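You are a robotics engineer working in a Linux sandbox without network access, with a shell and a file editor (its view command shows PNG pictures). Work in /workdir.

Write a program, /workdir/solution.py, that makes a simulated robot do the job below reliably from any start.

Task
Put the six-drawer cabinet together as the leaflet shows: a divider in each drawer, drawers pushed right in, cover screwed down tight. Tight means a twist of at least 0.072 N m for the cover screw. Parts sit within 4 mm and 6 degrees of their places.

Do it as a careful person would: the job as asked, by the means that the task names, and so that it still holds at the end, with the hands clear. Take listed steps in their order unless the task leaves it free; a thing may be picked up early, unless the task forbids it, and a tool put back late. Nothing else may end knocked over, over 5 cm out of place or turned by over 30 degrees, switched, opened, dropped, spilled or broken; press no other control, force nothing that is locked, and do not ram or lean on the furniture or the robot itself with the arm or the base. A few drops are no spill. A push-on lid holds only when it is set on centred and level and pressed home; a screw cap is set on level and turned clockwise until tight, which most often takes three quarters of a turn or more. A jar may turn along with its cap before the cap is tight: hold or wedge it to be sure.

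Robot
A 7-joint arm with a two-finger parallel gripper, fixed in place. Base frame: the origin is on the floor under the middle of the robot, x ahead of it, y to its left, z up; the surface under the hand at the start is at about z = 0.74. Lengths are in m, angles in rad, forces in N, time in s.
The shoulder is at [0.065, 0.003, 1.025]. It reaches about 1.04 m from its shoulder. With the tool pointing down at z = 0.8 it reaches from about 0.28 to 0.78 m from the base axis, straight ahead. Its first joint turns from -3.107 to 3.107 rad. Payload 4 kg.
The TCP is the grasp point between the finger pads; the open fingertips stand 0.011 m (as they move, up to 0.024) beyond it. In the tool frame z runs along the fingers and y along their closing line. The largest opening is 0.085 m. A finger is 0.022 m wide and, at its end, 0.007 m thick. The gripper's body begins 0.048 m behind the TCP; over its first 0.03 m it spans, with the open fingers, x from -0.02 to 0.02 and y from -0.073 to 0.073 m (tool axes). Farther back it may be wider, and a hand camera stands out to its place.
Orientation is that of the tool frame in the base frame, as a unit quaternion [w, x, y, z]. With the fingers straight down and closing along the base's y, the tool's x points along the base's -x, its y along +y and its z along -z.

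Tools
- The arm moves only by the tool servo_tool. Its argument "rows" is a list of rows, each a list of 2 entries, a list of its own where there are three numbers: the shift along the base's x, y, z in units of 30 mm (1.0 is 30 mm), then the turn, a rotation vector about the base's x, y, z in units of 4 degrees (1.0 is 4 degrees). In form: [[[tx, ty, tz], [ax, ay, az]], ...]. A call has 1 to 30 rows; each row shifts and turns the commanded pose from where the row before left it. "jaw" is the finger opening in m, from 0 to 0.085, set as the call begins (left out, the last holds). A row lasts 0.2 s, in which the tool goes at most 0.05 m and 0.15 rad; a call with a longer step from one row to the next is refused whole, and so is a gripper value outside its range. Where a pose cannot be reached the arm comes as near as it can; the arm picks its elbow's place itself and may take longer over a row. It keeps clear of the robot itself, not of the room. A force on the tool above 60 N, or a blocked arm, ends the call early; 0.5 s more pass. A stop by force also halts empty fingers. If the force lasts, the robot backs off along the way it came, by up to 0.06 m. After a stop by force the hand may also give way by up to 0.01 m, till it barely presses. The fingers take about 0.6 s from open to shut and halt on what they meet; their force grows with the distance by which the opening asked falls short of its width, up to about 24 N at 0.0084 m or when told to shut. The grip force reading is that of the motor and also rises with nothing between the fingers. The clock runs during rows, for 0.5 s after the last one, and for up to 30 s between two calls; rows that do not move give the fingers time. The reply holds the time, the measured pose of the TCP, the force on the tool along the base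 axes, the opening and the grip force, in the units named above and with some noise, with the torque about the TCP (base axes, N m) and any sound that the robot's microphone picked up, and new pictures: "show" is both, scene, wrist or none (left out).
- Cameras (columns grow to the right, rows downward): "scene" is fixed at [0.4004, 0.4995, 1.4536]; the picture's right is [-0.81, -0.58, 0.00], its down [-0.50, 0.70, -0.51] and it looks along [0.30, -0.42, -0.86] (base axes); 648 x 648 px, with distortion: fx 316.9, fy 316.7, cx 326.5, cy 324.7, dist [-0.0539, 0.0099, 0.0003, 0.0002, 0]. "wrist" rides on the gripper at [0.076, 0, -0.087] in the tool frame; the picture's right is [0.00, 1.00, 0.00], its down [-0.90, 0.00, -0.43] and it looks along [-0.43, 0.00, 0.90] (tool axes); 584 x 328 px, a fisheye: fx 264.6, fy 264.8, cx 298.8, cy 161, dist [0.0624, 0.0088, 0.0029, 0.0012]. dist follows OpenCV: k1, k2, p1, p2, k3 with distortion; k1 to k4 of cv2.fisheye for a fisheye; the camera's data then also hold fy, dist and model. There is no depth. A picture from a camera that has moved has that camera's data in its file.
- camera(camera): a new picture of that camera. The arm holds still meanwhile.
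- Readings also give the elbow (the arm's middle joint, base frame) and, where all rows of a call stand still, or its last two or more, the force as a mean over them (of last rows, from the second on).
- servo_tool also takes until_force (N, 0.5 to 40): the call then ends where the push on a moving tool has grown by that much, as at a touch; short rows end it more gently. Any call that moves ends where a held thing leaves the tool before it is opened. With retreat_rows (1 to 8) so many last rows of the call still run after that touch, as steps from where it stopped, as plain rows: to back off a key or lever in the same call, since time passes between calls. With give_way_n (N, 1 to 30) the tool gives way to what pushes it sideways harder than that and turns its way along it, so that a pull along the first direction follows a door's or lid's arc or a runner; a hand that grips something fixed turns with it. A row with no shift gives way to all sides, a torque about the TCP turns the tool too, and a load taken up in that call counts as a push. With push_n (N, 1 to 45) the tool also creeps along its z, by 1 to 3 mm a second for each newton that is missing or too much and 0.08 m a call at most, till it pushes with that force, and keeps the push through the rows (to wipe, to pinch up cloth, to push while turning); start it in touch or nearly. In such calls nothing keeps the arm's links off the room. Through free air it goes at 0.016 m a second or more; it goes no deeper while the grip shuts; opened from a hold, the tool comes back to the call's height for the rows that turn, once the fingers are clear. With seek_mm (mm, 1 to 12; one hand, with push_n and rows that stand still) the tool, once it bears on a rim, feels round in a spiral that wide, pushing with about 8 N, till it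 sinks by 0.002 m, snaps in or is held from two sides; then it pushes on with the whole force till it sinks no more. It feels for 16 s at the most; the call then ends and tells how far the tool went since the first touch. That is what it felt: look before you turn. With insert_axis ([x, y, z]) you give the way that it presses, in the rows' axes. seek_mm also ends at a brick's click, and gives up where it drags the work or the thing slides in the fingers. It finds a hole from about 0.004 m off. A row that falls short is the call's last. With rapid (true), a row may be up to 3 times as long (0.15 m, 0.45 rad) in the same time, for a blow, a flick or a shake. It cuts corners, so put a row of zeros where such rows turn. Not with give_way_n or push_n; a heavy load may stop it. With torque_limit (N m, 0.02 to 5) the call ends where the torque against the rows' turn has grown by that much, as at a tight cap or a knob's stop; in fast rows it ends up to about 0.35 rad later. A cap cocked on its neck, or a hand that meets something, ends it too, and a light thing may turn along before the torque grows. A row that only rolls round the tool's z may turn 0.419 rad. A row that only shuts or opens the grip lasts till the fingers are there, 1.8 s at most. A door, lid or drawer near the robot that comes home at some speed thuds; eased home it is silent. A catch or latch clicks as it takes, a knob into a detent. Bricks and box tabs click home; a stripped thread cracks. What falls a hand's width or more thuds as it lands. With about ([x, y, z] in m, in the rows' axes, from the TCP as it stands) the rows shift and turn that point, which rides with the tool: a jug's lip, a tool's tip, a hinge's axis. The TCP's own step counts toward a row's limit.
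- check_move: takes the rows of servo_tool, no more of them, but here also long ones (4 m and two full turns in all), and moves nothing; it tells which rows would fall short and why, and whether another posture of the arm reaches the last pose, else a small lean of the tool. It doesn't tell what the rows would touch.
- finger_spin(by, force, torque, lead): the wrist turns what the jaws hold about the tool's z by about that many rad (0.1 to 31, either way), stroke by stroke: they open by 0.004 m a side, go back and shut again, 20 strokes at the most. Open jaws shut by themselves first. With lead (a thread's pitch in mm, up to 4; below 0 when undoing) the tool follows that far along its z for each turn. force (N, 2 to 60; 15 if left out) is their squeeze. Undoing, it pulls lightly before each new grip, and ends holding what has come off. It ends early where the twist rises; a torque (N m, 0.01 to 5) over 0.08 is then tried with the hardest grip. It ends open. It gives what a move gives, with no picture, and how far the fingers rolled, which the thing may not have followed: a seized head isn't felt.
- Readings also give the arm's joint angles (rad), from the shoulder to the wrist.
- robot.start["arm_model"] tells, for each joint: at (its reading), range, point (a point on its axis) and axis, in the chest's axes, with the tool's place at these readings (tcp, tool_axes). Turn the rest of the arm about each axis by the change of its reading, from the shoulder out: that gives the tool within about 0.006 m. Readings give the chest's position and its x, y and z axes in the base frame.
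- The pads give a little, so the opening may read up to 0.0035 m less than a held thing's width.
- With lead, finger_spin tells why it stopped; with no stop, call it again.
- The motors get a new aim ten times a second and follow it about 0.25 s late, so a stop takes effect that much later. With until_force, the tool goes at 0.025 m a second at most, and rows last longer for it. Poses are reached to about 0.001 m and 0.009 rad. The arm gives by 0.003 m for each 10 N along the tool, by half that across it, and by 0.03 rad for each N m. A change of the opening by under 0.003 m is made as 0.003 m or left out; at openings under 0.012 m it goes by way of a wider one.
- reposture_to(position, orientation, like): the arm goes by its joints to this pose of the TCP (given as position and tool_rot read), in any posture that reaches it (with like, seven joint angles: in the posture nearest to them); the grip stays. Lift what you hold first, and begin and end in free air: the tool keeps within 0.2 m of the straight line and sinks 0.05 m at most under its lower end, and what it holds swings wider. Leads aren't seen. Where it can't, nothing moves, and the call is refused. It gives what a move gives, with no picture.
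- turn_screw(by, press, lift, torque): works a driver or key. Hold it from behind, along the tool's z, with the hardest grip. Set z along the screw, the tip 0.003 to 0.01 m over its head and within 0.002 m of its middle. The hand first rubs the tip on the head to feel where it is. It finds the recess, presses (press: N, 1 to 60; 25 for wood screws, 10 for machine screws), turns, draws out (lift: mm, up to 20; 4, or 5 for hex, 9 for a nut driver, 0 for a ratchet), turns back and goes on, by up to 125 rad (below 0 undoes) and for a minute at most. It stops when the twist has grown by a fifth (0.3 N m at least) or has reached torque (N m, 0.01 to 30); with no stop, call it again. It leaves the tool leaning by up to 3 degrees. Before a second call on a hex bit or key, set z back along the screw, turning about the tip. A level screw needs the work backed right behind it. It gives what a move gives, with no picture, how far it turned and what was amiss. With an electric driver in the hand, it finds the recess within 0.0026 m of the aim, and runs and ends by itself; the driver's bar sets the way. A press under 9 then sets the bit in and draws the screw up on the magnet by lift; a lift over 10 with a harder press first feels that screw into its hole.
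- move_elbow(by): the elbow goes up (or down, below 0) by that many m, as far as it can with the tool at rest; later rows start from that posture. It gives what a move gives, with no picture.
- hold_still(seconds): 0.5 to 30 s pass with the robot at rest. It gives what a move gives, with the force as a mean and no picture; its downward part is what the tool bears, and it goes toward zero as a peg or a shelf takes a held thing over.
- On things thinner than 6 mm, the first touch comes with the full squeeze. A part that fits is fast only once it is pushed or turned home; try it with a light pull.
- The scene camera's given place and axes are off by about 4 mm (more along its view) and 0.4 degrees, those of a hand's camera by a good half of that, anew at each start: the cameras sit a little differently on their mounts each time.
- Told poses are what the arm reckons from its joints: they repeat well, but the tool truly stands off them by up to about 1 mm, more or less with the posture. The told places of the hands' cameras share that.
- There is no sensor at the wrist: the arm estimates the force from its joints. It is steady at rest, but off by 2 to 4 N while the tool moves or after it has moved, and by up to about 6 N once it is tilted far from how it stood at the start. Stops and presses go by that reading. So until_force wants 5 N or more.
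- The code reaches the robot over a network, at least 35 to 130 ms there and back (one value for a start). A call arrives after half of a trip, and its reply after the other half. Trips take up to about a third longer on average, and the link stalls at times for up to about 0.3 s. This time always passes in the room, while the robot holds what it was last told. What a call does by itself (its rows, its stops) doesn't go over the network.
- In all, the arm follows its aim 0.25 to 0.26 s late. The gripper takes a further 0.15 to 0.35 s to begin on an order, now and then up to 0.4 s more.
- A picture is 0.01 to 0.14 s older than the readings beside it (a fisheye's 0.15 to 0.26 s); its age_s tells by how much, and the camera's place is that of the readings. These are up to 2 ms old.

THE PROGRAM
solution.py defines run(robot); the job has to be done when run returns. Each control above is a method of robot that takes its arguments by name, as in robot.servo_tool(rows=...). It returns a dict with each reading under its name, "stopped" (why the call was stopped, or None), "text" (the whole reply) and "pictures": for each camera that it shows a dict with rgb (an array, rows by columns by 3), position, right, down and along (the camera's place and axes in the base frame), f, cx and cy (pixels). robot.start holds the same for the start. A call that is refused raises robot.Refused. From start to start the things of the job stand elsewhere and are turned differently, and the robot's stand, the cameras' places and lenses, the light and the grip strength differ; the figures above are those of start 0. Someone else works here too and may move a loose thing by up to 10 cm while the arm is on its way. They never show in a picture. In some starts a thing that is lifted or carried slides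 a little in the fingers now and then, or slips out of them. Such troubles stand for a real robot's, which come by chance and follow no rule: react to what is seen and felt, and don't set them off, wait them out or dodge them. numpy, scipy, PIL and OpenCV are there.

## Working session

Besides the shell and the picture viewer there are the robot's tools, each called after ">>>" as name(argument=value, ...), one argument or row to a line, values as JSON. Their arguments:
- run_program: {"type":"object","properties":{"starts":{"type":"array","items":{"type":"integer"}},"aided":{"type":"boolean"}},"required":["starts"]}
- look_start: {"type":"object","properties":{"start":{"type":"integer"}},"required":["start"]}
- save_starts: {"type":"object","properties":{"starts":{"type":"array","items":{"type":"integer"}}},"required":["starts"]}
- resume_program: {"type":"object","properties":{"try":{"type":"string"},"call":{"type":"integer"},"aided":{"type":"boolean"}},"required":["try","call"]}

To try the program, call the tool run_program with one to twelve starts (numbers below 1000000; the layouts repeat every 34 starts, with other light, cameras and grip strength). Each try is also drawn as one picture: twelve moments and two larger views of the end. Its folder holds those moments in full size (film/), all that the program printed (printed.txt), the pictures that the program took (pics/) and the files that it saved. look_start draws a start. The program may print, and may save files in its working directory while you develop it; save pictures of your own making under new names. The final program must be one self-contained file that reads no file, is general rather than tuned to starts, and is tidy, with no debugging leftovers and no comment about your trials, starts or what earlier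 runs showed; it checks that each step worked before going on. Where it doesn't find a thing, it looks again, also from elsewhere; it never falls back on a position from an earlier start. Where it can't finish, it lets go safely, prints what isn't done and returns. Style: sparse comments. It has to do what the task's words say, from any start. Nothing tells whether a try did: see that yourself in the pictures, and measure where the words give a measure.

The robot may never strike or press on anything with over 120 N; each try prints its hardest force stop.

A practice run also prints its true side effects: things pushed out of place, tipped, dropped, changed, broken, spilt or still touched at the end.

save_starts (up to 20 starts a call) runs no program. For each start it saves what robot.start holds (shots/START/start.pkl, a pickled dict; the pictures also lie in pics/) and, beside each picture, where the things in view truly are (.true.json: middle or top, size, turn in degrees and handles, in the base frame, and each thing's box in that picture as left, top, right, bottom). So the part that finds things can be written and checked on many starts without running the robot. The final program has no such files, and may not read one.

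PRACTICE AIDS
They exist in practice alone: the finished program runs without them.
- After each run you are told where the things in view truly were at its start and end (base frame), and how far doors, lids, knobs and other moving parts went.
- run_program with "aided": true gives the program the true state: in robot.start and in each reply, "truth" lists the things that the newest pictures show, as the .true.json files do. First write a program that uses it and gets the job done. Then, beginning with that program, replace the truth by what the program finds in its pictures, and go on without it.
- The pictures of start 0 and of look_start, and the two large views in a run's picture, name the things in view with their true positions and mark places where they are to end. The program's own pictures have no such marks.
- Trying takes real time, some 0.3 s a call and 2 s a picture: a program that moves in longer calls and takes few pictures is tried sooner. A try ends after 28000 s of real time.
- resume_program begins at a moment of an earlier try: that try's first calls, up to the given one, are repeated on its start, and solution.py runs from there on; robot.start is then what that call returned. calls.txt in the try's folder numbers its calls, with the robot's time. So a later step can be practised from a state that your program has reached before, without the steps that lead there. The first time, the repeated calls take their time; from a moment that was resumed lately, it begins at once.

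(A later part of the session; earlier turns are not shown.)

```bash
cd /workdir && cat src/g_job.py
```

```text
# ---------------------------------------------------------------- the job

class Job(Bench):
    def __init__(self, robot):
        super().__init__(robot)
        self.step, self.due, self.hauls = 'finding the parts', None, 0
        self.screw, self.tight, self.blanks, self.searches = Part('screw'), [], [], 0

    def recover(self, trouble):
        """Frees the hand, finds out how things stand, and sets fallen parts right."""
        if self.held and self.held.kind.holder and self.origin:
            self.put_back()
        elif self.held:
            self.lay_down()
        elif self.arm.tool[2, 3] < self.height + 0.15:
            self.move(self.arm.within_reach(self.arm.aim @ shift(z=-0.04)), pace=0.01)
        for screw in self.named('screw'):
            if not screw.fitted:
                screw.rest_on(None)
                self.parts.remove(screw)
        if not isinstance(trouble, Slid):
            self.survey()
        if self.due:
            self.adopt(*self.due)
        for part in sorted(self.parts, key=lambda part: -part.centre[2]):
            self.tidy(part)

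    def adopt(self, part, base, seat):
        """Counts a part as fitted if it has dropped right into the seat that it was bound for."""
        place = base.pose @ seat
        if part.fallen and {part, base} <= set(self.parts) and part.shape.apart(place, part.pose) < 0.0028:
            halves = [np.eye(4)] + [ABOUT] * part.kind.even
            if part.kind.holder or any(gap(place @ half, part.pose)[1] < 0.1 for half in halves):
                part.fallen = False
                part.move_to(place)
                part.rest_on(base)

    def bring_frame(self):
        """Moves the empty frame nearer if the arm would not reach all over it."""
        if self.hauls < 3 and not self.frame.load and not self.roomy(self.frame.pose, 0.012):
            self.hauls += 1
            self.fetch(self.frame, lambda T: 0 if self.roomy(T, 0.025) else 1 if self.roomy(T, 0.015) else np.inf)

    def pick(self, loose, base, seats):
        """Takes the handiest of the loose parts so that it can go to one of the seats on the base; gives that seat."""
        ways = self.ways_to(loose[0], [base.pose @ seat for seat in seats])
        ways = [(cost, grip, inv(base.pose) @ end) for cost, grip, end in ways]
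        for _ in range(3 * bool(ways)):
            cost, grip, seat, part = min(((*self.choose(part, part.pose, ways), part) for part in loose),
                                         key=lambda option: (option[0], self.arm.kin.polar(option[3].centre)[0]))
            if cost < 3:
                self.take(part, grip)
                return seat
            if part.shape is not SCREW:
                self.survey()
            least = min([way[0] for way in ways if way[1].suits(part.kind.stances[0][0], 0)], default=0)
            self.fetch(part, lambda place: 3 * (self.choose(part, place, ways)[0] - least))
        raise Mishap('the %s cannot be taken' % loose[0].name)

    def install(self, name, base, meant, depth, push=0):
        for part in base.load:
            if part.name == name and gap(base.pose @ meant, part.pose)[0] < 0.025:
                return part
        self.step = 'fitting a %s into the %s' % (name, base.name)
        loose = [part for part in self.named(name) if not part.fitted]
        if not loose or base not in self.parts:
            raise Mishap('no %s is to be seen' % (base.name if loose else name))
        self.bring_frame()
        seat = self.pick(loose, base, [meant] + [meant @ ABOUT] * KINDS[name].even)
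        part = self.held
        self.due = (part, base, shift(y=push) @ meant) if part.shape is not COVER else None
        (self.hook_in if part.shape is PANEL else self.insert)(base, seat, depth)
        if push:
            home = base.pose @ shift(y=push + OVERTRAVEL, z=0.0005) @ seat
            self.move(self.tool_for(home), pace=0.002, rest=1, until_force=6)
        self.release(base)
        part.move_to(base.pose @ shift(y=push) @ meant)
        view = self.look(shift(z=0.05) @ self.arm.aim, pace=0.015)
        self.measure(base, view, slack(2, 2, 0.5, rz=1.5))
        if self.refine(part, view, slack(1.5, 3, 0, rz=1.5)) < 0.35:
            self.lose(part, 'does not sit right')
        return part

    def check_panel(self, panel):
        """Looks at the panel from its sides: from above, one that stands high looks much the same."""
        views = self.eyes_on(panel.centre + 0.03 * UP, 0.22, 3)
        self.measure(self.frame, views[-1], slack(5, 5, 0.5, rz=3))
        T, share, _ = fit(PANEL, panel.pose, views, slack(1, 1.5, 10, 1, 5, 0.5), others=self.near(panel))
        if share < 0.45 or PANEL.apart(T, panel.pose) > 0.005:
            self.lose(panel, 'does not sit right')

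    def fill(self, name, base, floor):
        """Fits a row of drawers, each right back to the panel, and then their dividers."""
        y = DRAWER_HOME - (inv(self.frame.pose) @ base.pose)[1, 3]
        drawers = [self.install(name, base, shift(x, y - 0.0042, floor), 0.034, 0.0042) for x in BAYS]
        for drawer in drawers:
            self.install('divider', drawer, shift(z=0.0033), 0.0287)
        return drawers

    def push_in(self, drawer):
        """Takes a drawer by its front wall again and pushes it home."""
        cost, grip, _ = self.choose(drawer, drawer.pose, [(grip.cost, grip, None) for grip in drawer.kind.grips])
        if cost < 3:
            start, way = drawer.pose @ grip.pose, self.standing_out(drawer) + OVERTRAVEL
            self.go(*self.route(self.arm.within_reach(start @ shift(z=-0.055))), jaw=grip.opening)
            self.go(start @ shift(z=-0.025), start, pace=0.005, until_force=8)
            self.arm.open(0)
            self.move(pose(way * self.frame.pose[:3, 1]) @ self.arm.aim, pace=0.002, rest=1, until_force=7)
            self.arm.open(grip.opening)
            self.back_off()

    def standing_out(self, drawer):
        return DRAWER_HOME - (inv(self.frame.pose) @ drawer.pose)[1, 3]

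    def inspect(self, drawers):
        """Looks a row over before it is covered: dividers in place, drawers right in."""
        for leeway in (0.0017, 0.0022, 0.003):
            views = self.eyes_on(drawers[1].centre, 0.22)
            self.measure(self.frame, views[-1], slack(5, 5, 0.5, rz=3))
            for drawer in drawers:
                for part in drawer.family():
                    doubt = slack(1.5, 12, 0, rz=2) if part is drawer else slack(1, 1, 0, rz=1)
                    T, share, _ = fit(part.shape, part.pose, views, doubt, others=self.near(part))
                    if share < 0.35:
                        self.lose(part, 'is out of its place')
                    part.move_to(T)
            out = [drawer for drawer in drawers if self.standing_out(drawer) > leeway]
            if not out:
                return
            for drawer in out:
                self.push_in(drawer)
        raise Mishap('a drawer does not go right in')

    def find_screw(self):
        """The pose of a loose screw and its holder: one that stands in the rack, or else one that lies somewhere."""
        for rack in self.named('rack'):
            views = self.eyes_on(apply(rack.pose, (0, 0.127, 0.02)), 0.18)
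            self.measure(rack, views[-1], slack(5, 5, 0.5, rz=3))
            for x in (-0.018, 0.018):
                T, share = screw_in_hole(views, rack.pose @ shift(x, 0.127, 0.0062))
                top = apply(T, [(0.002 * np.cos(a), 0.002 * np.sin(a), 0.0175) for a in range(6)])
                if share > 0.35 and np.mean([view.colours(top, self.tone) != COLOURS.index('wood') for view in views]) > 0.7:
                    return T, rack
        self.survey()
        taken = np.any([footprint(part.shape, part.pose, 0.003) for part in self.parts], 0)
        specks = self.plan.specks('table', 0, taken | ~self.workplace(0.16))
        for part in self.parts:
            if part.name in TOPS:
                z = part.pose[2, 3] + TOPS[part.name] - self.height
                plain = footprint(part.shape, part.pose)
                if part.shape is COVER:
                    face, handle = (footprint(Shape([[-x, x, -y, y, 0, 9]]), part.pose) for x, y in ((86, 54), (58, 12)))
                    plain = face & ~handle
                specks += [(0.6 * clarity, spot) for clarity, spot in self.plan.specks(part.kind.colour, z, ~plain)]
        specks.sort(key=lambda speck: -speck[0] / (1 + sum(np.linalg.norm(speck[1] - old) < 0.01 for old in self.blanks)))
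        for _, spot in specks[:6]:
            T = screw_near(self.eyes_on(spot, 0.16), spot, self.tone, self.parts)
            if T is not None:
                return T, None
            self.blanks.append(spot)
        self.searches += 1
        if self.searches % 3 == 0:
            # It may lie where the cabinet hides the table.
            behind = self.frame.centre + 0.1 * unit((self.frame.centre - self.arm.kin.shoulder) * [1, 1, 0])
            self.slide(lambda: -10 * np.linalg.norm(self.frame.centre - behind))
        raise Mishap('no screw is to be seen')

    def feel_in(self, cover, seat):
        """Taps the held screw on the cover till its tip sinks into the hole."""
        def over(rise, x=0.0, y=0.0):
            return self.tool_for(cover.pose @ shift(x, y, rise) @ seat)

        screw = self.held
        view = self.look(*self.route(over(0.03)))
        self.measure_held(view)
        self.measure(cover, view, slack(5, 5, 0.5, rz=3))
        # The first tap, beside the hole, tells how far the tip stands out.
        spiral = [0.4 * np.sqrt(i) * np.array([np.cos(2.4 * i), np.sin(2.4 * i)]) for i in range(16)]
        offsets = [(0, 7), (0, 0), (0, 0)] + spiral
        rise = 0.006
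        for tap, (x, y) in enumerate(np.array(offsets) * MM):
            aim = over(rise, x, y) if rise > 0 else over(rise, 0.7 * x, 0.7 * y)
            self.go(shift(z=max(0, aim[2, 3] - self.arm.aim[2, 3])) @ self.arm.aim, aim, pace=0.005)
            if tap:
                self.arm.settle(aim, [self.hold[:3, 3]], 0.3 * MM)
            self.move(shift(z=-rise - 0.0085) @ self.arm.aim, pace=0.001, until_force=5)
            sunk = (cover.pose @ seat)[2, 3] - screw.pose[2, 3]
            if not tap and abs(sunk) > 0.005:
                raise Mishap('the screw has shifted in the fingers')
            if sunk > 0.0053:
                return
            # Part way down, the tip stands on the frame beside the thread.
            rise = -0.0025 if tap and sunk > 0.0028 else 0.0016
            if rise > 0 and (not tap or abs(sunk) > 0.001):
                view = self.look()
                self.measure(cover, view, slack(2, 2, 0.3, rz=1))
                sight = screw.pose[:3, 3] - view.camera[:3, 3]
                T = pose(sight * sunk / sight[2]) @ screw.pose
                pivot = flat(*T[:3, 3], np.arctan2(sight[1], sight[0]))
                T, share, _ = fit(SCREW, T, [view], slack(2.5, 1, 0, 1.5, 5), pivot)
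                if share < 0.3:
                    raise Mishap('the screw has shifted in the fingers')
                self.hold = inv(view.tool) @ T
        raise Mishap('the screw does not go in')

    def over_hole(self, cover, hole, rise, swing):
        at = apply(cover.pose, hole[:3, 3])
        return tool_pose(at + rise * UP, np.pi + self.arm.kin.polar(at)[1] + swing * DEG)

    def head_height(self, cover, hole, swings):
        """How high a screw's head tops the cover at this hole, seen from these sides; None if there is none."""
        views = []
        for swing in swings:
            goal = self.arm.within_reach(self.over_hole(cover, hole, 0.045, swing))
            view = self.look(*(self.route(goal) if gap(goal, self.arm.aim)[0] > 0.05 else [goal]), jaw=0.03)
            self.measure(cover, view, slack(3, 3, 0.3, rz=1.5))
            view.camera, view.tool = inv(cover.pose @ hole) @ view.camera, inv(cover.pose @ hole) @ view.tool
            views.append(view)
        T, share, _ = fit(HEAD, shift(z=0.007), views, slack(1.5, 1.5, 5))
        return T[2, 3] if share > 0.45 else None

    def spin(self, cover, hole, rise, **how):
        """Turns the screw with the fingertips so high over the cover; tells whether its twist stopped them."""
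        goal = self.over_hole(cover, hole, rise + fingertip(0.0085), -60)
        self.go(shift(z=0.012) @ goal, jaw=0.02)
        self.go(shift(z=0.002) @ goal, pace=0.003, until_force=8)
        self.arm.settle(shift(z=0.002) @ goal, [fingertip(0.0085) * UP], 0.35 * MM)
        self.move(shift(z=goal[2, 3] - self.arm.tool[2, 3]) @ self.arm.aim, pace=0.001, until_force=6)
        stop = self.arm.note(self.robot.finger_spin(**how))['stopped'] or ''
        self.go(shift(z=0.015) @ self.arm.aim, pace=0.008, jaw=0.02)
        if 'nothing' in stop:
            raise Mishap('the fingers have missed the screw')
        return 'twist' in stop or 'too hard' in stop

    def tighten(self, screw, cover, hole):
        """Spins the screw down till its head bears on the cover and the hardest grip has twice failed to turn it on."""
        firm = 0
        for _ in range(14):
            height = self.head_height(cover, hole, (80, -80)) or self.head_height(cover, hole, (-40, 30, 110))
            if not height:
                self.lose(screw, 'does not stand in its hole')
            if height > 0.0065:
                self.spin(cover, hole, height - 0.005, by=15, lead=0.7, torque=0.1)
            else:
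                stuck = self.spin(cover, hole, 0.0005, by=15 if height > 0.0037 else 7, lead=0.05, torque=0.2, force=60)
                firm += height < (0.005 if stuck else 0.0037)
            if firm == 2:
                return
        raise Mishap('the screw does not get tight')

    def screw_in(self, cover, hole):
        self.step = 'screwing the cover down'
        screw = next((part for part in cover.load if gap(part.pose, cover.pose @ hole)[0] < 0.025), None)
        if not screw:
            screw, (place, holder) = self.screw, self.find_screw()
            screw.pose, screw.fallen = place, False
            screw.rest_on(holder)
            self.parts.append(screw)
            self.feel_in(cover, self.pick([screw], cover, [hole @ turn(z=yaw * DEG) for yaw in range(0, 360, 20)]))
            self.release(cover)
            screw.pose, self.screw = cover.pose @ hole @ shift(z=-0.009), Part('screw')
            self.go(shift(z=0.02) @ self.arm.aim, pace=0.008)
        if screw not in self.tight:
            self.tighten(screw, cover, hole)
            self.tight.append(screw)

    def assemble(self):
        """Does the leaflet's steps in their order, passing over those that are done."""
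        panel = self.install('back panel', self.frame, shift(0, 0.0515, 0.0156), 0.0724)
        if self.frame.load == [panel]:
            self.check_panel(panel)
        base, floor = self.frame, 0.0156
        for drawer, lid, seat, depth in [('blue drawer', 'shelf', shift(0, -0.0025, 0.0498), 0.0382),
                                         ('yellow drawer', 'cover', shift(z=0.086), 0.004)]:
            if not any(part.fitted for part in self.named(lid)):
                self.inspect(self.fill(drawer, base, floor))
            base, floor = self.install(lid, self.frame, seat, depth), 0.0035
        holes = [shift(x, 0, 0.007) for x in (-0.094, 0.094)]
        for hole in sorted(holes, key=lambda hole: -self.arm.kin.polar((base.pose @ hole)[:3, 3])[0]):
            self.screw_in(base, hole)

    def work(self):
        """Assembles, putting things right after each mishap, for as long as it gets on; gives the mishap that ended it."""
        trouble, most, patience = None, -1, 0
        while True:
            try:
                self.recover(trouble)
                return self.assemble()
            except Exception as mishap:
                trouble = mishap.with_traceback(None)
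            done = sum(part.fitted for part in self.parts) + len(self.tight)
            most, patience = (done, 25) if done > most else (most, patience - 1)
            if not patience:
                return trouble

    def withdraw(self):
        """Lets go of anything still held and takes the hand clear."""
        for step in (lambda: self.held and self.lay_down(),
                     lambda: self.go(*self.route(self.eye_on(np.r_[0.45, 0, self.height], 0.45))[:-1], jaw=0.05)):
            try:
                step()
            except (Mishap, self.robot.Refused) as mishap:
                print('Could not withdraw in good order: %s.' % mishap)


def run(robot):
    job = Job(robot)
    trouble = job.work()
    job.withdraw()
    if trouble:
        print('Not done: %s and the steps after it; %s.' % (job.step, trouble))
    else:
        print('The cabinet is assembled.')
```

```bash
cd /workdir && sed -n 1,380p src/f_cell.py
```

```text
# ---------------------------------------------------------------- looking, taking and putting

class Mishap(Exception):
    """A step did not go as meant."""


class Slid(Mishap):
    """A part is not held as planned, but nothing else is amiss."""


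def handful(ways, count, *ranks):
    """The cheapest ways whose grips suit a stance of each rank: so many, no two of one sort, or else all."""
    sorts = {}
    for way in sorted(ways, key=lambda way: way[0]):
        sort = way[1].sort if count else way[1]
        if sort not in sorts and all(any(way[1].suits(stance, 0) for stance in stances) for stances in ranks):
            sorts[sort] = way
    return list(sorts.values())[:count]


class Bench:
    """The arm with its camera, and what is known of the things on the table."""

    def __init__(self, robot):
        self.robot, self.arm = robot, Arm(robot)
        self.mount, self.height = MOUNT, 0.74
        self.tone, self.plan, self.room, self.clutter, self.fixtures = None, None, None, None, None
        self.offsets = itertools.cycle((0, 9, -9))
        self.frame, rack, stand = Part('frame'), Part('rack'), Part('stand')
        self.kit = [self.frame, Part('cover')] + [Part(colour + ' drawer') for colour in ('blue', 'yellow') for _ in BAYS]
        self.kit += [rack, stand, Part('shelf'), Part('back panel', shift(z=0.005), stand)]
        self.kit += [Part('divider', shift(0, y * MM, 0.005), rack) for y in SLOTS]
        self.parts, self.worked = [], np.zeros((0, 1, 2), np.int32)
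        self.held, self.hold, self.grip, self.span, self.origin = None, None, None, None, None

    def named(self, name):
        return [part for part in self.parts if part.name == name]

    def near(self, part):
        return [other for other in self.parts if other is not part and np.linalg.norm(other.centre - part.centre) < 0.3]

    def move(self, *goals, **options):
        arrived = self.arm.move(*goals, **options)
        part = self.held
        if part:
            part.move_to(self.arm.tool @ self.hold)
            if self.arm.width < 0.4 * self.span:
                self.held = None
                self.lose(part, 'has slipped out')
        return arrived

    def lose(self, part, why):
        part.rest_on(None)
        part.fallen = True
        raise Mishap('the %s %s' % (part.name, why))

    def go(self, *goals, **options):
        if not self.move(*goals, **options):
            why = self.arm.stopped
            self.move(*self.arm.way_back(), pace=0.02)
            raise Mishap('the arm was stopped: %s' % why)

    def look(self, *goals, **options):
        self.go(*goals, rest=2, show='wrist', **options)
        return self.view()

    def view(self):
        return View(self.arm.reply, self.mount)

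    def route(self, goal):
        """A way over everything on the table; a held part goes no higher than that needs."""
        if not self.held:
            return self.arm.route(goal, lambda T: self.height + 0.22 - T[2, 3])
        points = np.r_[hand(self.grip.width)[1][::5], apply(self.hold, self.held.shape.points[::5])]
        top = max(apply(part.pose, part.shape.corners)[:, 2].max() for part in self.parts if part is not self.held)

        def rise(T):
            need = max(top, self.height + 0.09) + 0.022 - apply(T, points)[:, 2].min()
            while self.clutter.query(apply(shift(z=max(0, need)) @ T, points), distance_upper_bound=0.02)[0].min() < 1:
                need = max(0, need) + 0.02
            return need

        return self.arm.route(goal, rise)

    def camera_at(self, at, yaw, pitch):
        R = turn(z=yaw) @ turn(y=pitch * DEG) @ DOWN
        return self.arm.within_reach(pose(at - R[:3, :3] @ MOUNT[:3, 3]) @ R)

    def eye_on(self, point, distance, swing=0, pitch=20, above=-8):
        """A tool pose that shows a point so many degrees above the picture's middle, swung from the easiest side."""
        yaw = np.pi + self.arm.kin.polar(point)[1] + swing * DEG
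        along = (turn(z=yaw) @ turn(y=(pitch + above) * DEG) @ DOWN @ MOUNT)[:3, 2]
        T = self.camera_at(point - distance * along, yaw, pitch)
        return T if pitch <= 0 or self.arm.kin.strain(T) < 0.9 else self.eye_on(point, distance, swing, pitch - 5, above)

    def scan(self):
        """Pictures of the whole table from high up, each time from other places."""
        views, offset = [], next(self.offsets)
        for bearing, radius, pitch in [(-35, 0.54, 30), (-10, 0.58, 35), (15, 0.58, 35), (38, 0.6, 37), (60, 0.54, 28),
                                       (65, 0.38, 16), (35, 0.48, 22), (20, 0.36, 15), (0, 0.48, 22), (-25, 0.38, 16)]:
            bearing = (bearing + offset) * DEG
            at = np.r_[self.arm.kin.shoulder[:2] + radius * np.array([np.cos(bearing), np.sin(bearing)]), self.height + 0.4]
            goal = self.camera_at(at, np.pi + bearing, pitch)
            if not views:
                self.straighten(goal)
            views.append(self.look(goal, jaw=0.085))
        if self.tone is None:
            self.tone = table_tone(views)
        self.plan = Plan(views, self.height, self.tone)

    def straighten(self, goal):
        """Goes to a high pose and brings the elbow up there."""
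        if self.arm.tool[2, 3] < self.height + 0.28:
            self.go(*self.route(goal))
        if np.abs(self.arm.joints - self.arm.kin.joints(self.arm.tool))[[0, 2]].max() > 0.5:
            self.arm.reposture(goal)

    def spot(self, shape, T, doubt):
        """Fits a standing shape to the pictures of the plan that show most of it; gives its pose and a score."""
        corners = apply(T, shape.corners)
        views = sorted(self.plan.views, key=lambda view: (-view.shows(corners, self.parts).sum(), gap(view.camera, T)[0]))
        T, share, _ = fit(shape, T, views[:4], doubt, others=self.parts)
        return T, share * min(1, 0.3 + self.plan.bare_round(shape, T))

    def find(self, part):
        """Looks in the plan for a part, with what it bears: first where it was, then wherever its colours show."""
        kind, shape = part.kind, part.whole()
        size, middle = kind.foot[:2, 1] - kind.foot[:2, 0], kind.foot[:2].mean(1)
        T, score = self.spot(shape, part.pose, slack(5, 5, 0, rz=3)) if part.pose[2, 3] else (None, 0)
        if score < 0.42:
            for place in self.plan.oblongs({rider.kind.colour for rider in part.family()}, kind.levels, size, 6):
                if any(other.shape.covers(apply(inv(other.pose), place[None, :3, 3]))[0] for other in self.parts):
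                    continue
                for along, half in itertools.product((0, -0.022, 0.022), [np.eye(4)] + [ABOUT] * (kind.shape is RACK)):
                    if score < 0.52 or half is ABOUT and not along:
                        guess = place @ half @ shift(*np.eye(2)[size.argmax()] * along - middle)
                        T, score = max((T, score), self.spot(shape, guess, slack(14, 14, 0, rz=8)), key=lambda r: r[1])
                if score > 0.52:
                    break
            if score > 0.3 and kind.shape in (FRAME, DRAWER) and facing(shape, T, self.plan.views, self.parts) < 0:
                T = T @ ABOUT
        if score > 0.33:
            # A long part looks much the same one bay or slot along.
            step = np.eye(2)[size.argmax()] * (0.057 if kind.shape is SHELF else 0.034)
            beside = [self.spot(shape, T @ shift(*way * step), slack(*3 + 250 * step, 0, rz=2)) for way in (-1, 1)]
            T, score = max([(T, score)] + [(place, merit - 0.04) for place, merit in beside], key=lambda r: r[1])
            part.move_to(T)
            self.parts += part.family()
        return score

    def examine(self, part, spot, far_views=()):
        """Looks closely for a part that may lie anyhow near a spot; tells whether it is there."""
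        self.parts = [other for other in self.parts if other not in part.family()]
        views = self.eyes_on(spot, 0.13 + np.linalg.norm(part.shape.high - part.shape.low) * 0.8, 4)
        T, merit = locate(part, views, list(far_views), spot, self.plan, self.parts)
        if merit < 0.5:
            return False
        centre = pose(apply(T, part.shape.centre))
        level = nudge(T, np.r_[0, 0, 0, np.cross(T[:3, :3] @ np.round(T[2, :3]), UP)], centre)
        level = shift(z=self.height - apply(level, part.shape.corners)[:, 2].min()) @ level
        part.fallen = True
        if np.abs(T[2, :3]).max() > 0.98 and np.abs(apply(level - T, part.shape.corners)).max() < 2 * MM:
            T = fit(part.shape, level, views, slack(1.5, 1.5, 0, rz=2), centre, self.parts)[0]
            part.fallen = bool(part.kind.holder) or T[2, 2] < 0.9
        for holder in self.named(part.kind.holder):
            along = apply(inv(holder.pose), centre[:3, 3])[0]
            for seat in (holder.pose @ shift(along) @ seat for seat in SEATS[holder.name]):
                if abs(along) < 0.02 and part.shape.apart(seat, T) < 0.004:
                    T, part.fallen = seat, False
                    part.rest_on(holder)
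        part.move_to(T)
        self.parts += part.family()
        return True

    def hunt(self, part):
        self.parts = [other for other in self.parts if other not in part.family()]
        self.clutter = self.plan.clutter(self.parts)
        spots = list(self.plan.strays(part, self.parts, self.fixtures or cKDTree([UP]), self.workplace(0.14))[:3])
        if part.fallen:
            spots.insert(1, np.r_[part.centre[:2], self.height + 0.03])
        return any(self.examine(part, spot, self.plan.views) for spot in spots)

    def workplace(self, margin):
        """The cells within the margin of the area where parts have stood."""
        for part in self.parts:
            corners = (apply(part.pose, part.shape.corners)[:, :2] - GRID[0, 0]) / CELL
            self.worked = cv2.convexHull(np.concatenate([self.worked, np.int32(corners[:, None, ::-1])]))
        if not len(self.worked):
            raise Mishap('no part is to be seen')
        outside = cv2.fillConvexPoly(np.ones(GRID.shape[:2], np.uint8), self.worked, 0)
        return cv2.distanceTransform(outside, cv2.DIST_L2, 5) < margin / CELL

    def survey(self):
        """Locates all parts anew, and calibrates the camera on them whenever the frame has a new place."""
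        self.scan()
        fallen = [part for part in self.kit if part.fallen]
        standing = [part for part in self.kit if not part.base and not part.fallen]
        self.parts = [part for part in self.parts if part.root() not in fallen]
        fallen = [part for part in fallen if self.hunt(part)]
        before, self.parts = self.frame.pose, [part for root in fallen for part in root.family()]
        for part in standing:
            self.find(part)
        if self.frame in self.parts and gap(before, self.frame.pose)[0] > 0.01:
            close = [self.look(*self.route(self.eye_on(self.frame.centre, 0.27, swing, pitch)))
                     for swing, pitch in ((-110, 10), (-40, 25), (40, 25), (110, 10))]
            self.mount, self.height = calibrate(self.plan.views + close, self.parts, self.mount, self.height)
            for part in self.parts:
                if part.shape in (FRAME, DRAWER) and part in standing:
                    views = close if part is self.frame else close + self.plan.views
                    if facing(part.whole(), part.pose, views, self.near(part)) < 0:
                        part.move_to(part.pose @ ABOUT)
            self.plan = Plan(self.plan.views, self.height, self.tone)
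            for part in standing:
                if part not in self.parts:
                    self.find(part)
        self.room = ndimage.binary_dilation(self.plan.top, iterations=10) & self.workplace(0.25) | self.workplace(0.1)
        self.room |= np.linalg.norm(GRID - self.arm.kin.shoulder[:2], axis=2) < 0.4
        for part in standing:
            if part not in self.parts and part.kind.grips:
                self.hunt(part)
        self.clutter = self.plan.clutter(self.parts)
        self.fixtures = self.fixtures or self.clutter

    def clash(self, T, width, part=None):
        """How much the hand at this pose would run into parts other than this one, or into space not seen to be free."""
        points = apply(T, hand(width)[1])
        hits, close = sum((contacts(other.shape, inv(other.pose) @ T, width, (-0.8 * MM, 2.5 * MM)) for other in self.parts
                           if other is not part and np.linalg.norm(other.centre - T[:3, 3]) < 0.4), np.zeros(2))
        hits += np.sum((points[:, 2] < self.height - MM) | ~self.room[cells_under(points)])
        unknown = np.sum(self.clutter.query(points, distance_upper_bound=0.012)[0] < 1)
        return (3 * (hits > 0) + 0.05 * hits + 0.5 * (close > 0) + min(0.02 * close, 0.5)
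                + 0.7 * (unknown > 0) + 0.02 * unknown)

    def strain(self, T):
        return max(self.arm.kin.strain(T), self.arm.kin.strain(shift(z=0.06) @ T))

    def roll(self, T):
        return abs(self.arm.kin.joints(T)[6])

    def eyes_on(self, point, distance, count=2):
        """Clear pictures of a point from different sides, as near as there is room."""
        options, chosen = [], []
        for far, swing, pitch in itertools.product((0, 0.04, 0.08, 0.13), range(-135, 136, 45), (-35, -12, 10)):
            T = self.eye_on(point, distance + far, swing, pitch, 9)
            eye = apply(T, self.mount[:3, 3])
            hidden = any(hides(part.shape.boxes, apply(inv(part.pose), eye), apply(inv(part.pose), [point + 0.005 * UP]))[0]
                         for part in self.parts if part.shape is not SCREW)
            clash = self.clash(shift(z=-0.015) @ T, 0.05)
            cost = 10 * far + 2 * self.arm.kin.strain(T) ** 2 + 2 * hidden + 2 * clash
            right, down, ahead = apply(inv(T @ self.mount), point)
            framed = abs(right) < 0.8 * ahead and abs(down + 0.1 * ahead) < 0.35 * ahead
            if framed and self.arm.kin.strain(T) < 1 and clash < 3:
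                options.append((cost + abs(pitch) / 80, unit(eye - point), T))
        if not options:
            raise Mishap('there is no room to look closely')
        while len(chosen) < count:
            chosen.append(min(options, key=lambda option: option[0]
                              - 3 * min([np.linalg.norm(option[1] - other[1]) for other in chosen], default=0)))
        tour = sorted((option[2] for option in chosen), key=self.arm.kin.winding)
        return [self.look(*self.route(T), jaw=0.05) for T in tour]

    def ways_to(self, part, seats):
        """The grips that can bring a part to one of its seats, as (cost, grip, seat)."""
        ways = []
        for grip in part.kind.grips:
            costs = []
            for seat in seats:
                end = seat @ grip.pose
                if part.shape is SCREW:
                    extra = self.clash(end, grip.opening, part)
                else:
                    # From over a side wall the camera would not see into the cabinet.
                    extra = 0.5 * (abs(apply(inv(self.frame.pose) @ end, MOUNT[:3, 3])[0]) > 0.1)
                if self.strain(end) <= 1:
                    costs.append((self.strain(end) + extra + grip.cost + 0.05 * self.roll(end), grip, seat))
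            ways += sorted(costs, key=lambda way: way[0])[:1]
        return ways

    def choose(self, part, place, ways):
        """The cheapest of the ways for a part that has this pose."""
        options = []
        for cost, grip, end in ways:
            start = place @ grip.pose
            if grip.suits(place, self.height) and self.strain(start) <= 1:
                options.append((cost + self.strain(start) + 0.05 * self.roll(start), grip, end))
        best = np.inf, None, None
        for cost, grip, end in sorted(options, key=lambda option: option[0]):
            if cost < best[0]:
                start = place @ grip.pose
                cost += max(self.clash(T, grip.opening, part)
                            for T in (start, start @ shift(z=-0.055), shift(z=0.05) @ start))
                best = min(best, (cost, grip, end), key=lambda option: option[0])
        return best

    def measure(self, part, view, doubt):
        """Fits a standing part to a picture, first as one with all that it is joined to."""
        root = part.root()
        others = [other for other in self.near(root) if other.root() is not root]
        if root.shape is SCREW and not view.shows(root.centre[None], others)[0]:
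            return
        if root.shape is SCREW and abs(root.pose[2, 2]) < 0.5 and doubt[0] > 2 * MM:
            doubt = slack(1.5, 1.5, 0, rz=3)
            spot = np.r_[root.centre[:2], root.pose[2, 3] - LYING[2, 3]]
            guesses = root.pose, lying_screw([view], spot, self.tone, others)[0]
            root.move_to(max(guesses, key=lambda T: fit(SCREW, T, [view], doubt, pose(apply(T, SCREW.centre)), others)[1]))
        guesses = [root.pose @ shift(x) for x in (BAYS if root.shape is SHELF else [0])]
        fits = [fit(root.whole(), T, [view], doubt, pose(apply(T, root.shape.centre)), others) for T in guesses]
        T, share, count = max(fits, key=lambda r: r[1])
        if share < 0.35 or count < 12:
            root.misses += 1
            if root.misses % 2 == 0 and (root.kind.grips or root.shape is STAND and root.load):
                self.lose((root.load or [root])[0], 'is not where it was')
            raise Mishap('the %s is not where it was' % root.name)
        root.move_to(T)
        if root.load:
            self.refine(part, view, slack(1, 1, 0, rz=0.7))

    def refine(self, part, view, doubt):
        T, share, count = fit(part.shape, part.pose, [view], doubt, others=self.near(part))
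        if share > 0.4 and count > 15:
            part.move_to(T)
        return share

    def measure_held(self, view, ends=True):
        part, grip = self.held, self.grip
        pivot, edge_on = view.tool @ shift(z=fingertip(grip.width) - 0.008), part.kind.holder and grip.width < 0.004
        if grip.sort and (edge_on or part.shape is SCREW):
            return
        T, others = view.tool @ self.hold, self.near(part)
        if edge_on:
            T, share, count = fit(part.shape, T, [view], slack(0, 1, 0, 0.3, 0, 0.8), pivot, others)
        elif part.shape is SCREW:
            close, wide = (fit(SCREW, T, [view], slack(x, 0.7, 0.5, 1.5, 3), pivot, others) for x in (1.5, 5))
            T, share, count = wide if wide[1] > close[1] + 0.15 else close
        else:
            T, share, count = fit_held(part.shape, T, view, pivot, others)
        if share < 0.3 and count > 12:
            raise Mishap('the %s is not in the hand as meant' % part.name)
        if edge_on and ends:
            end = plate_end(part, T, view, self.tone)
            if abs(end + (grip.pose @ self.hold)[0, 3] * (part.shape is PANEL)) > 2.3 * MM:
                raise Slid('the %s has slid in the fingers' % part.name)
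            T = T @ shift(end * (part.shape is PANEL))
        self.hold = inv(view.tool) @ T
        part.move_to(T)

    def sight(self, part, grip):
        """Goes over a part and makes sure of its pose from there."""
        aside = 0.03 if part.kind.holder and part.base else 0
        if aside and part.shape is PANEL:
            views = self.eyes_on(part.centre, 0.22, 3)
            self.measure(part.base, views[-1], slack(7, 7, 0.5, rz=3))
            part.move_to(fit(PANEL, part.pose, views, slack(12, 1, 0, 1.5, 0, 1), others=self.near(part))[0])
        above = self.arm.within_reach(part.pose @ grip.pose @ shift(0, aside, -0.055))
        view = self.look(*self.route(above), jaw=grip.opening)
        if part.fallen:
            self.refine(part, view, slack(0.5, 0.5, 0.5, 0.3, 0.3, 0.3))
            return
        self.measure(part.base or part, view, slack(7, 7, 0.5, rz=3))
        doubt = slack(8 if part.shape is DIVIDER else 1, 1.2, 0, rz=1.5)
        if part.base and self.refine(part, view, doubt) < (0.2 if part.shape is SCREW else 0.4):
            self.lose(part, 'is not in its holder')
        if not part.kind.even and facing(part.shape, part.pose, [view], self.near(part)) < -0.1:
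            part.move_to(part.pose @ ABOUT)
            raise Slid('the %s faces the other way' % part.name)

    def take(self, part, grip):
        self.sight(part, grip)
        if self.choose(part, part.pose, [(0, grip, None)])[0] >= 3:
            raise Slid('the %s has come to lie awkwardly' % part.name)
        goal, fine = part.pose @ grip.pose, part.shape is SCREW or part.fallen
        self.go(goal @ shift(z=-0.045), goal @ shift(z=-0.03), pace=0.015)
        if fine:
            view = self.look(goal @ shift(z=-0.006), pace=0.005, until_force=8)
            if part.shape is SCREW:
                self.measure(part.base or part, view, slack(1.5, 1.5, 0.3, rz=2))
            goal = part.pose @ grip.pose
            self.go(shift(z=0.002) @ goal)
```

```bash
cd /workdir && sed -n 380,700p src/f_cell.py
```

```text
            self.go(shift(z=0.002) @ goal)
            self.arm.settle(shift(z=0.002) @ goal, [fingertip(grip.width) * UP], 0.5 * MM)
            goal = shift(z=goal[2, 3] - self.arm.tool[2, 3]) @ self.arm.aim
        arrived = self.move(goal, pace=0.002 if fine else 0.005, rest=1, until_force=8)
        if not arrived and gap(goal, self.arm.tool)[0] > 2.5 * MM:
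            raise Mishap('the fingers meet something at the %s' % part.name)
        if arrived and part.shape is SCREW and grip.sort:
            self.move(shift(z=-0.003) @ goal, pace=0.001, until_force=5)
        self.arm.open(0, 'wrist')
        view = self.view()
        self.held, self.hold, self.grip, self.span = part, inv(view.tool) @ part.pose, grip, self.arm.width
        self.hold[1, 3] = inv(grip.pose)[1, 3]
        # A screw that is merely to be moved may swing round as the fingers shut.
        least = 0.003 if part.shape is SCREW and grip.sort else max(0.5 * grip.width, grip.width - 0.004)
        try:
            if not least < self.span < grip.width + 0.002:
                raise Mishap('the fingers have missed the %s' % part.name)
            self.measure_held(view, False)
        except Mishap as mishap:
            self.release(part.base)
            part.misses += 1
            if part.kind.grips:
                self.lose(part, 'is not taken')
            raise mishap
        self.origin = part.base and (part.base, inv(part.base.pose) @ part.pose)
        part.rest_on(None)
        self.go(shift(z=0.035) @ self.arm.aim, pace=0.008)

    def release(self, base):
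        self.arm.open(self.grip.opening - 0.003)
        self.held.rest_on(base)
        self.held = None

    def back_off(self, **options):
        return self.look(self.arm.within_reach(self.arm.aim @ shift(z=-0.055)), pace=0.015, **options)

    def slot_in(self, holder, seat):
        """Lowers the held plate into a slot of its holder, feeling for the slot if it bears on the rim."""
        def over(rise):
            return self.tool_for(holder.pose @ shift(z=rise) @ seat)

        def proud():
            return (self.arm.tool - over(0))[2, 3]

        depth = TOPS[holder.name] - apply(seat, self.held.shape.corners)[:, 2].min()
        for attempt in range(3):
            view = self.look(*([] if attempt else self.route(over(depth + 0.045))), over(depth + 0.045))
            self.measure_held(view, False)
            self.measure(holder, view, slack(7, 7, 0.5, rz=3))
            self.measure(holder, self.look(over(depth + 0.017), pace=0.01), slack(2, 2, 0.5, rz=1))
            self.move(over(depth + 0.007), pace=0.005, until_force=8)
            self.arm.settle(over(depth + 0.007), [self.hold[:3, 3]], 0.4 * MM)
            self.move(shift(z=-depth - 0.008) @ self.arm.aim, pace=0.003, until_force=7)
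            if proud() > 0.0025:
                self.move(rest=3, push_n=8, seek_mm=2.5, insert_axis=[0, 0, -1])
            if proud() < 0.7 * depth:
                return
        raise Mishap('the %s does not go into its holder' % self.held.name)

    def put_back(self):
        """Returns a plate to its holder, where it settles level."""
        part, (holder, seat), self.origin = self.held, self.origin, None
        self.slot_in(holder, seat)
        self.release(holder)
        part.move_to(holder.pose @ seat)
        self.back_off()

    def lay_down(self):
        """Lowers whatever the hand holds on to bare table, however it is held."""
        part, goal = self.held, self.arm.aim
        for _, place in self.places(part, len(part.kind.stances) - 1):
            T = pose((apply(place, part.shape.centre) - part.centre) * [1, 1, 0]) @ self.arm.aim
            T = shift(z=self.height + MM - apply(T, hand(self.grip.width)[1])[:, 2].min()) @ T
            if self.strain(T) + self.clash(T, self.grip.opening, part) < 0.8:
                goal = T
                self.go(*self.route(goal)[:-1])
                break
        self.move(goal, pace=0.005, until_force=6)
        self.release(None)
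        part.fallen = True
        self.back_off()

    def tool_for(self, place):
        return place @ inv(self.hold)

    def approach(self, base, seat, depth, from_afar=True):
        """Brings the held part to just over a seat (a pose on the base) that it enters from so high up, measuring both."""
        def over(rise):
            return self.tool_for(base.pose @ shift(z=rise) @ seat)

        part = self.held
        clear = max(depth + 0.035, self.height + 0.104 - (base.pose @ seat)[2, 3] if base.root() is self.frame else 0)
        above = over(clear)
        if part.shape is COVER:
            # The cover hides the frame unless it is turned across it.
            above = min((above @ turn(z=side * np.pi / 2) for side in (-1, 1)), key=self.roll)
        view = self.look(*(self.route(above) if from_afar else []), above)
        self.measure_held(view)
        self.measure(base, view, slack(5, 5, 0.5, rz=3))
        view = self.look(over(clear), over(depth + 0.005), pace=0.01, until_force=8)
        self.measure_held(view, part.shape is PANEL)
        if part.shape is not COVER:
            self.measure(base, view, slack(2, 2, 0.5, rz=1.5))

    def insert(self, base, seat, depth):
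        """Lowers the held part straight into its seat."""
        def over(rise, x=0.0, y=0.0):
            return self.tool_for(base.pose @ shift(x, y, rise) @ seat)

        def proud():
            self.measure_held(self.look(), False)
            return (apply(part.pose, foot) - apply(base.pose @ seat, foot))[:, 2].max()

        part = self.held
        foot = part.shape.corners[np.argsort(apply(seat, part.shape.corners)[:, 2])[:4]]
        for attempt, (x, y) in enumerate(np.array([(0, 0), (0, 0), (0, 0.7), (1, 0), (-1, 0), (0, -0.7)]) * MM):
            self.approach(base, seat, depth, not attempt)
            self.go(over(depth + 0.0025, x, y))
            self.arm.settle(over(depth + 0.0025, x, y), apply(self.hold, foot), 0.55 * MM)
            self.move(shift(z=-min(0.0085, depth + 0.004)) @ self.arm.aim, pace=0.002, until_force=6)
            if proud() < depth - 0.0025:
                self.move(over(0.0005, x, y), pace=0.004, until_force=7)
                # A divider may have slid down in the fingers unseen; this deep, it can only stand on the floor.
                if proud() < (0.011 if part.shape is DIVIDER else 0.003):
                    return
            self.go(shift(z=max(0, over(depth + 0.005)[2, 3] - self.arm.aim[2, 3])) @ self.arm.aim, pace=0.008)
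        raise Mishap('the %s does not go in' % part.name)

    def hook_in(self, frame, seat, depth):
        """Lowers the panel end by end: one corner enters with room to spare and is led to its wall, the other follows."""
        def over(side, rise, out, back, tilt=0):
            corner = shift(side * PANEL.high[0], 0, seat[2, 3])
            lean = corner @ turn(y=side * tilt * DEG) @ inv(corner)
            return self.tool_for(frame.pose @ shift(side * out * MM, back * MM, rise) @ lean @ seat)

        self.approach(frame, seat, depth)
        camera = apply(inv(frame.pose) @ self.arm.tool, MOUNT[:3, 3])
        side = min((-1, 1), key=lambda side: self.strain(over(side, depth, 0, 0, 4)) + side * camera[0])
        self.go(over(side, depth + 0.004, -3, -1.5, 4), pace=0.004)
        if self.move(over(side, depth - 0.004, -3, -1.5, 4), pace=0.002, until_force=6):
            self.go(over(side, depth - 0.004, 1.2, -1.5, 4), pace=0.002)
            if self.move(over(side, depth - 0.005, 1.2, -1.5), pace=0.002, until_force=7):
                # Once in, it keeps to the lips behind it, clear of the partitions.
                self.move(over(side, depth - 0.015, 0, 0.5), over(side, 0.0005, 0, 1), pace=0.004, until_force=7)
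        if (self.arm.tool - over(side, 0, 0, 0))[2, 3] > 0.016:
            self.go(shift(z=depth + 0.03 + (over(side, 0, 0, 0) - self.arm.aim)[2, 3]) @ self.arm.aim, pace=0.008)
            raise Mishap('the back panel does not go in')

    def set_down(self, place):
        self.measure_held(self.look(*self.route(self.tool_for(shift(z=0.05) @ place))))
        self.go(self.tool_for(shift(z=0.01) @ place), pace=0.005, until_force=8)
        self.move(self.tool_for(shift(z=-0.0005) @ place), pace=0.002, until_force=6)
        part = self.held
        self.release(None)
        part.move_to(place)

    def holder_for(self, part, rank):
        return next(iter(self.named(part.kind.holder)), None) if rank + 1 < len(part.kind.stances) else None

    def free(self, part, shadow=0.012):
        """The cells of the workplace that nothing takes up but this part, which hides the table so far round it."""
        free = np.all([self.plan.share(['table'], [z]) > 0.5 for z in (0.003, 0.009)], 0)
        free |= footprint(part.shape, part.pose, shadow)
        for other in self.parts:
            if other not in part.family():
                free &= ~footprint(other.shape, other.pose, 0.004)
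        return free & (self.workplace(0.02) & self.plan.top
                       | self.workplace(0.15) & ndimage.binary_erosion(self.plan.top, iterations=10))

    def places(self, part, rank):
        """Free places for a part in the stances of this rank, each after its distance, the nearest first."""
        holder, stances, found = self.holder_for(part, rank), part.kind.stances[rank], []
        if holder:
            slots = [seat[1, 3] for seat in SEATS[holder.name]
                     if all(gap(holder.pose @ seat, other.pose)[0] > 0.015 for other in holder.load)]
            return [(0, holder.pose @ shift(0, y, TOPS[holder.name]) @ half @ stance)
                    for y in slots for half in (np.eye(4), ABOUT) for stance in stances]
        free = self.free(part)
        xy = np.stack(np.meshgrid(*[np.arange(-36, 37) * CELL] * 2, indexing='ij'), -1)
        step = {FRAME: 2, SHELF: 3, COVER: 3}.get(part.shape, 5)
        for stance, swing in itertools.product(stances, np.arange(-12, 12) * 15 * DEG):
            half = np.abs(apply(stance, part.shape.corners)[:, :2]).max(0) + 0.018 * (part.shape is SCREW)
            yaw = yaw_of(part.pose @ inv(stance)) + swing
            out = (np.abs(xy @ turn(z=yaw)[:2, :2]) - half).max(2)
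            fits, snug = (cv2.filter2D(np.float32(~free), -1, np.float32(out < m))[::step, ::step] for m in (0.004, 0.012))
            turned = flat(0, 0, self.height, yaw) @ stance
            found += [(np.linalg.norm(at - part.centre[:2]) + 0.05 * abs(swing) + 0.15 * tight, shift(*at) @ turned)
                      for at, tight in zip(GRID[::step, ::step][fits < 0.5], snug[fits < 0.5] > 0.5)]
        return sorted(found, key=lambda place: place[0])

    def onward(self, part, rank):
        """The ways from the stances of this rank to those of a better one."""
        ends = [place for lower in range(rank) for _, place in self.places(part, lower)[:100]]
        ways = handful([(grip.cost, grip, None) for grip in pinches(part.kind)], None if part.kind.holder else 60,
                       part.kind.stances[rank], sum(part.kind.stances[:rank], []))
        strains = [min([self.strain(end @ grip.pose) for end in ends if grip.suits(end, self.height)], default=9)
                   for _, grip, _ in ways]
        return handful([(way[0] + strain, way[1], None) for way, strain in zip(ways, strains) if strain <= 1], 60)

    def fetch(self, part, effort):
        """Moves a part to the best stance that one grip can give it, at a place from where going on takes little effort."""
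        starts = [self.choose(part, part.pose, [(grip.cost, grip, None)]) for grip in pinches(part.kind)]
        starts = [(cost + 0.3 * part.tries.count(grip.sort), grip, None) for cost, grip, _ in starts if cost < 3]
        for rank, stances in enumerate(part.kind.stances[:None if part.fallen else 1]):
            usable, best = handful(starts, None if self.holder_for(part, rank) else 8, stances), (9, None, None)
            ways = self.onward(part, rank) if rank and usable else None
            for far, place in self.places(part, rank)[:4000] if usable else ():
                if 3 * far + usable[0][0] + 0.3 + 0.5 * bool(rank) > best[0]:
                    break
                cost, grip, _ = self.choose(part, place, [way for way in usable if way[0] + 3 * far + 0.3 < best[0]])
                if cost < 4 and cost + 3 * far < best[0]:
                    cost += 3 * far + (self.choose(part, place, ways)[0] if rank else effort(place))
                    best = min(best, (cost, grip, place), key=lambda option: option[0])
            if best[1]:
                part.tries.append(best[1].sort)
                return self.transfer(part, rank, *best[1:])
        if part.kind.grips and not part.base and apply(part.pose, part.shape.corners)[:, 2].min() < self.height + 0.008:
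            ways = [(grip.cost, grip, None) for grip in pinches(part.kind)]
            if starts or not self.slide(lambda: self.choose(part, part.pose, ways)[0]):
                self.drag(part)
        self.lose(part, 'cannot be taken')

    def roomy(self, place, spare):
        """Whether the arm reaches all over the frame at this place."""
        points = apply(place, np.array([(-94, 0, 160), (94, 0, 160), (-57, -54, 145), (57, -54, 145),
                                        (-22, 52, 175), (22, 52, 175)]) * MM)
        kin = self.arm.kin
        return all(kin.spare(tool_pose(p, 0)) > spare and kin.polar(p)[0] > 0.24 + spare for p in points)

    def slide(self, effort):
        """Draws the cabinet along the table by its cover's handle to where little effort is left; tells whether it did."""
        frame, home, options = self.frame, self.frame.pose, []
        cover = next((part for part in frame.load if part.shape is COVER), None)
        free = self.free(frame, 0.05)
        free[cells_under(self.clutter.data)] = False
        free |= footprint(FRAME, home, 0.008)
        for far, angle in itertools.product((0.06, 0.1, 0.14), np.arange(16) * np.pi / 8) if cover else ():
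            step = far * np.array([np.cos(angle), np.sin(angle), 0])
            if self.roomy(pose(step) @ home, 0.012) and all(free[footprint(FRAME, pose(t * step) @ home, 0.008)].all()
                                                            for t in np.linspace(0.2, 1, 5)):
                frame.move_to(pose(step) @ home)
                options.append((effort() + 3 * far, step))
                frame.move_to(home)
        cost, step = min(options, key=lambda option: option[0], default=(np.inf, None))
        if cost > 3:
            return False
        ways = [(grip.cost + self.strain(pose(step) @ cover.pose @ grip.pose), grip, None) for grip in cover.kind.grips]
        cost, grip, _ = self.choose(cover, cover.pose, ways)
        if cost > 3:
            return False
        view = self.look(*self.route(self.arm.within_reach(cover.pose @ grip.pose @ shift(z=-0.055))), jaw=grip.opening)
        self.measure(frame, view, slack(5, 5, 0.5, rz=3))
        self.go(cover.pose @ grip.pose @ shift(z=-0.03), cover.pose @ grip.pose, pace=0.005, until_force=8)
        start = self.arm.open(0)['position']
        if abs(self.arm.width - grip.width) < 0.004:
            self.move(pose(step) @ self.arm.aim, pace=0.004, rest=1, until_force=25)
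            frame.move_to(pose((self.arm.tool[:3, 3] - start) * [1, 1, 0]) @ frame.pose)
        self.arm.open(grip.opening)
        self.measure(frame, self.back_off(), slack(7, 7, 0.5, rz=3))
        return True

    def drag(self, part):
        """Puts the shut fingers on a part that no grip suits and draws it toward open table."""
        def hindrance(step):
            points = np.concatenate([apply(part.pose, part.shape.skin[::3]) + t * step for t in (0.3, 0.6, 1)])
            hits = sum(inside(other.shape.boxes, apply(inv(other.pose), points), -MM) for other in self.near(part))
            hits = np.mean(hits + (self.clutter.query(points, distance_upper_bound=0.008)[0] < 1))
            end = part.centre + step
            return 20 * hits - 10 * room[cells_under(end[None])][0] + 10 * max(0.08, abs(self.arm.kin.polar(end)[0] - 0.5))

        room = cv2.distanceTransform(np.uint8(self.free(part)), cv2.DIST_L2, 5) * CELL
        steps = [0.06 * np.array([np.cos(angle), np.sin(angle), 0]) for angle in np.arange(16) * np.pi / 8]
        steps = sorted(((hindrance(step) + 0.3 * part.tries.count(i), i, step) for i, step in enumerate(steps)),
                       key=lambda way: way[0])
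        bearing, options = self.arm.kin.polar(part.centre)[1], []
        for at in apply(part.pose, np.r_[[part.shape.centre], part.shape.boxes.mean(2)]):
            column = np.r_[at[:2], self.height] + np.arange(0, 0.2, MM)[:, None] * UP
            top = column[inside(part.shape.boxes, apply(inv(part.pose), column), 0.004)][-1] - 0.004 * UP
            for (cost, i, step), swing, lean in itertools.product(steps[:3], range(-90, 91, 45), (0, 20, 40)):
                T = flat(*top, bearing) @ turn(y=-lean * DEG) @ turn(z=np.pi + swing * DEG) @ DOWN @ shift(z=-fingertip(0))
                clash = max(self.clash(shift(*offset) @ T, 0, part) for offset in (0.03 * UP, 0.002 * UP, 0.002 * UP + step))
                if clash < 3 and self.strain(T) < 1:
                    lever = np.linalg.norm((at - part.centre)[:2])
                    options.append((cost + clash + self.strain(T) + lean / 80 + 20 * lever, i, step, T))
        if options:
            _, i, step, T = min(options, key=lambda option: option[0])
            part.tries.append(i)
            self.go(*self.route(shift(z=0.03) @ T), jaw=0)
            self.move(shift(z=-0.004) @ T, pace=0.003, until_force=6)
            self.move(shift(*step) @ self.arm.aim, pace=0.003, push_n=8, insert_axis=[0, 0, -1])
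            self.move(self.arm.within_reach(shift(z=0.04) @ self.arm.tool), pace=0.01)
            part.move_to(shift(*step) @ part.pose)

    def transfer(self, part, rank, grip, place):
        holder = self.holder_for(part, rank)
        self.take(part, grip)
        if holder:
            seat = inv(holder.pose) @ place
            self.slot_in(holder, seat)
            self.release(None if rank else holder)
        else:
            self.set_down(place)
        part.fallen = bool(rank)
        view = self.back_off(jaw=grip.opening)
        if rank:
            if not self.examine(part, part.centre):
                self.lose(part, 'is not where it was put')
        elif holder:
            part.move_to(holder.pose @ shift(0, apply(seat, part.shape.centre)[1], 0.005))
        else:
            self.measure(part, view, slack(4, 4, 0.5, rz=3))

    def tidy(self, part):
        """Brings a fallen part back to its proper stance."""
        ways = [(grip.cost, grip, None) for grip in part.kind.grips]
        for _ in range(5):
            if part.fallen:
                self.fetch(part, lambda place: 0 if part.kind.holder else self.choose(part, place, ways)[0])
        if part.fallen:
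            raise Mishap('the %s cannot be set upright' % part.name)
```

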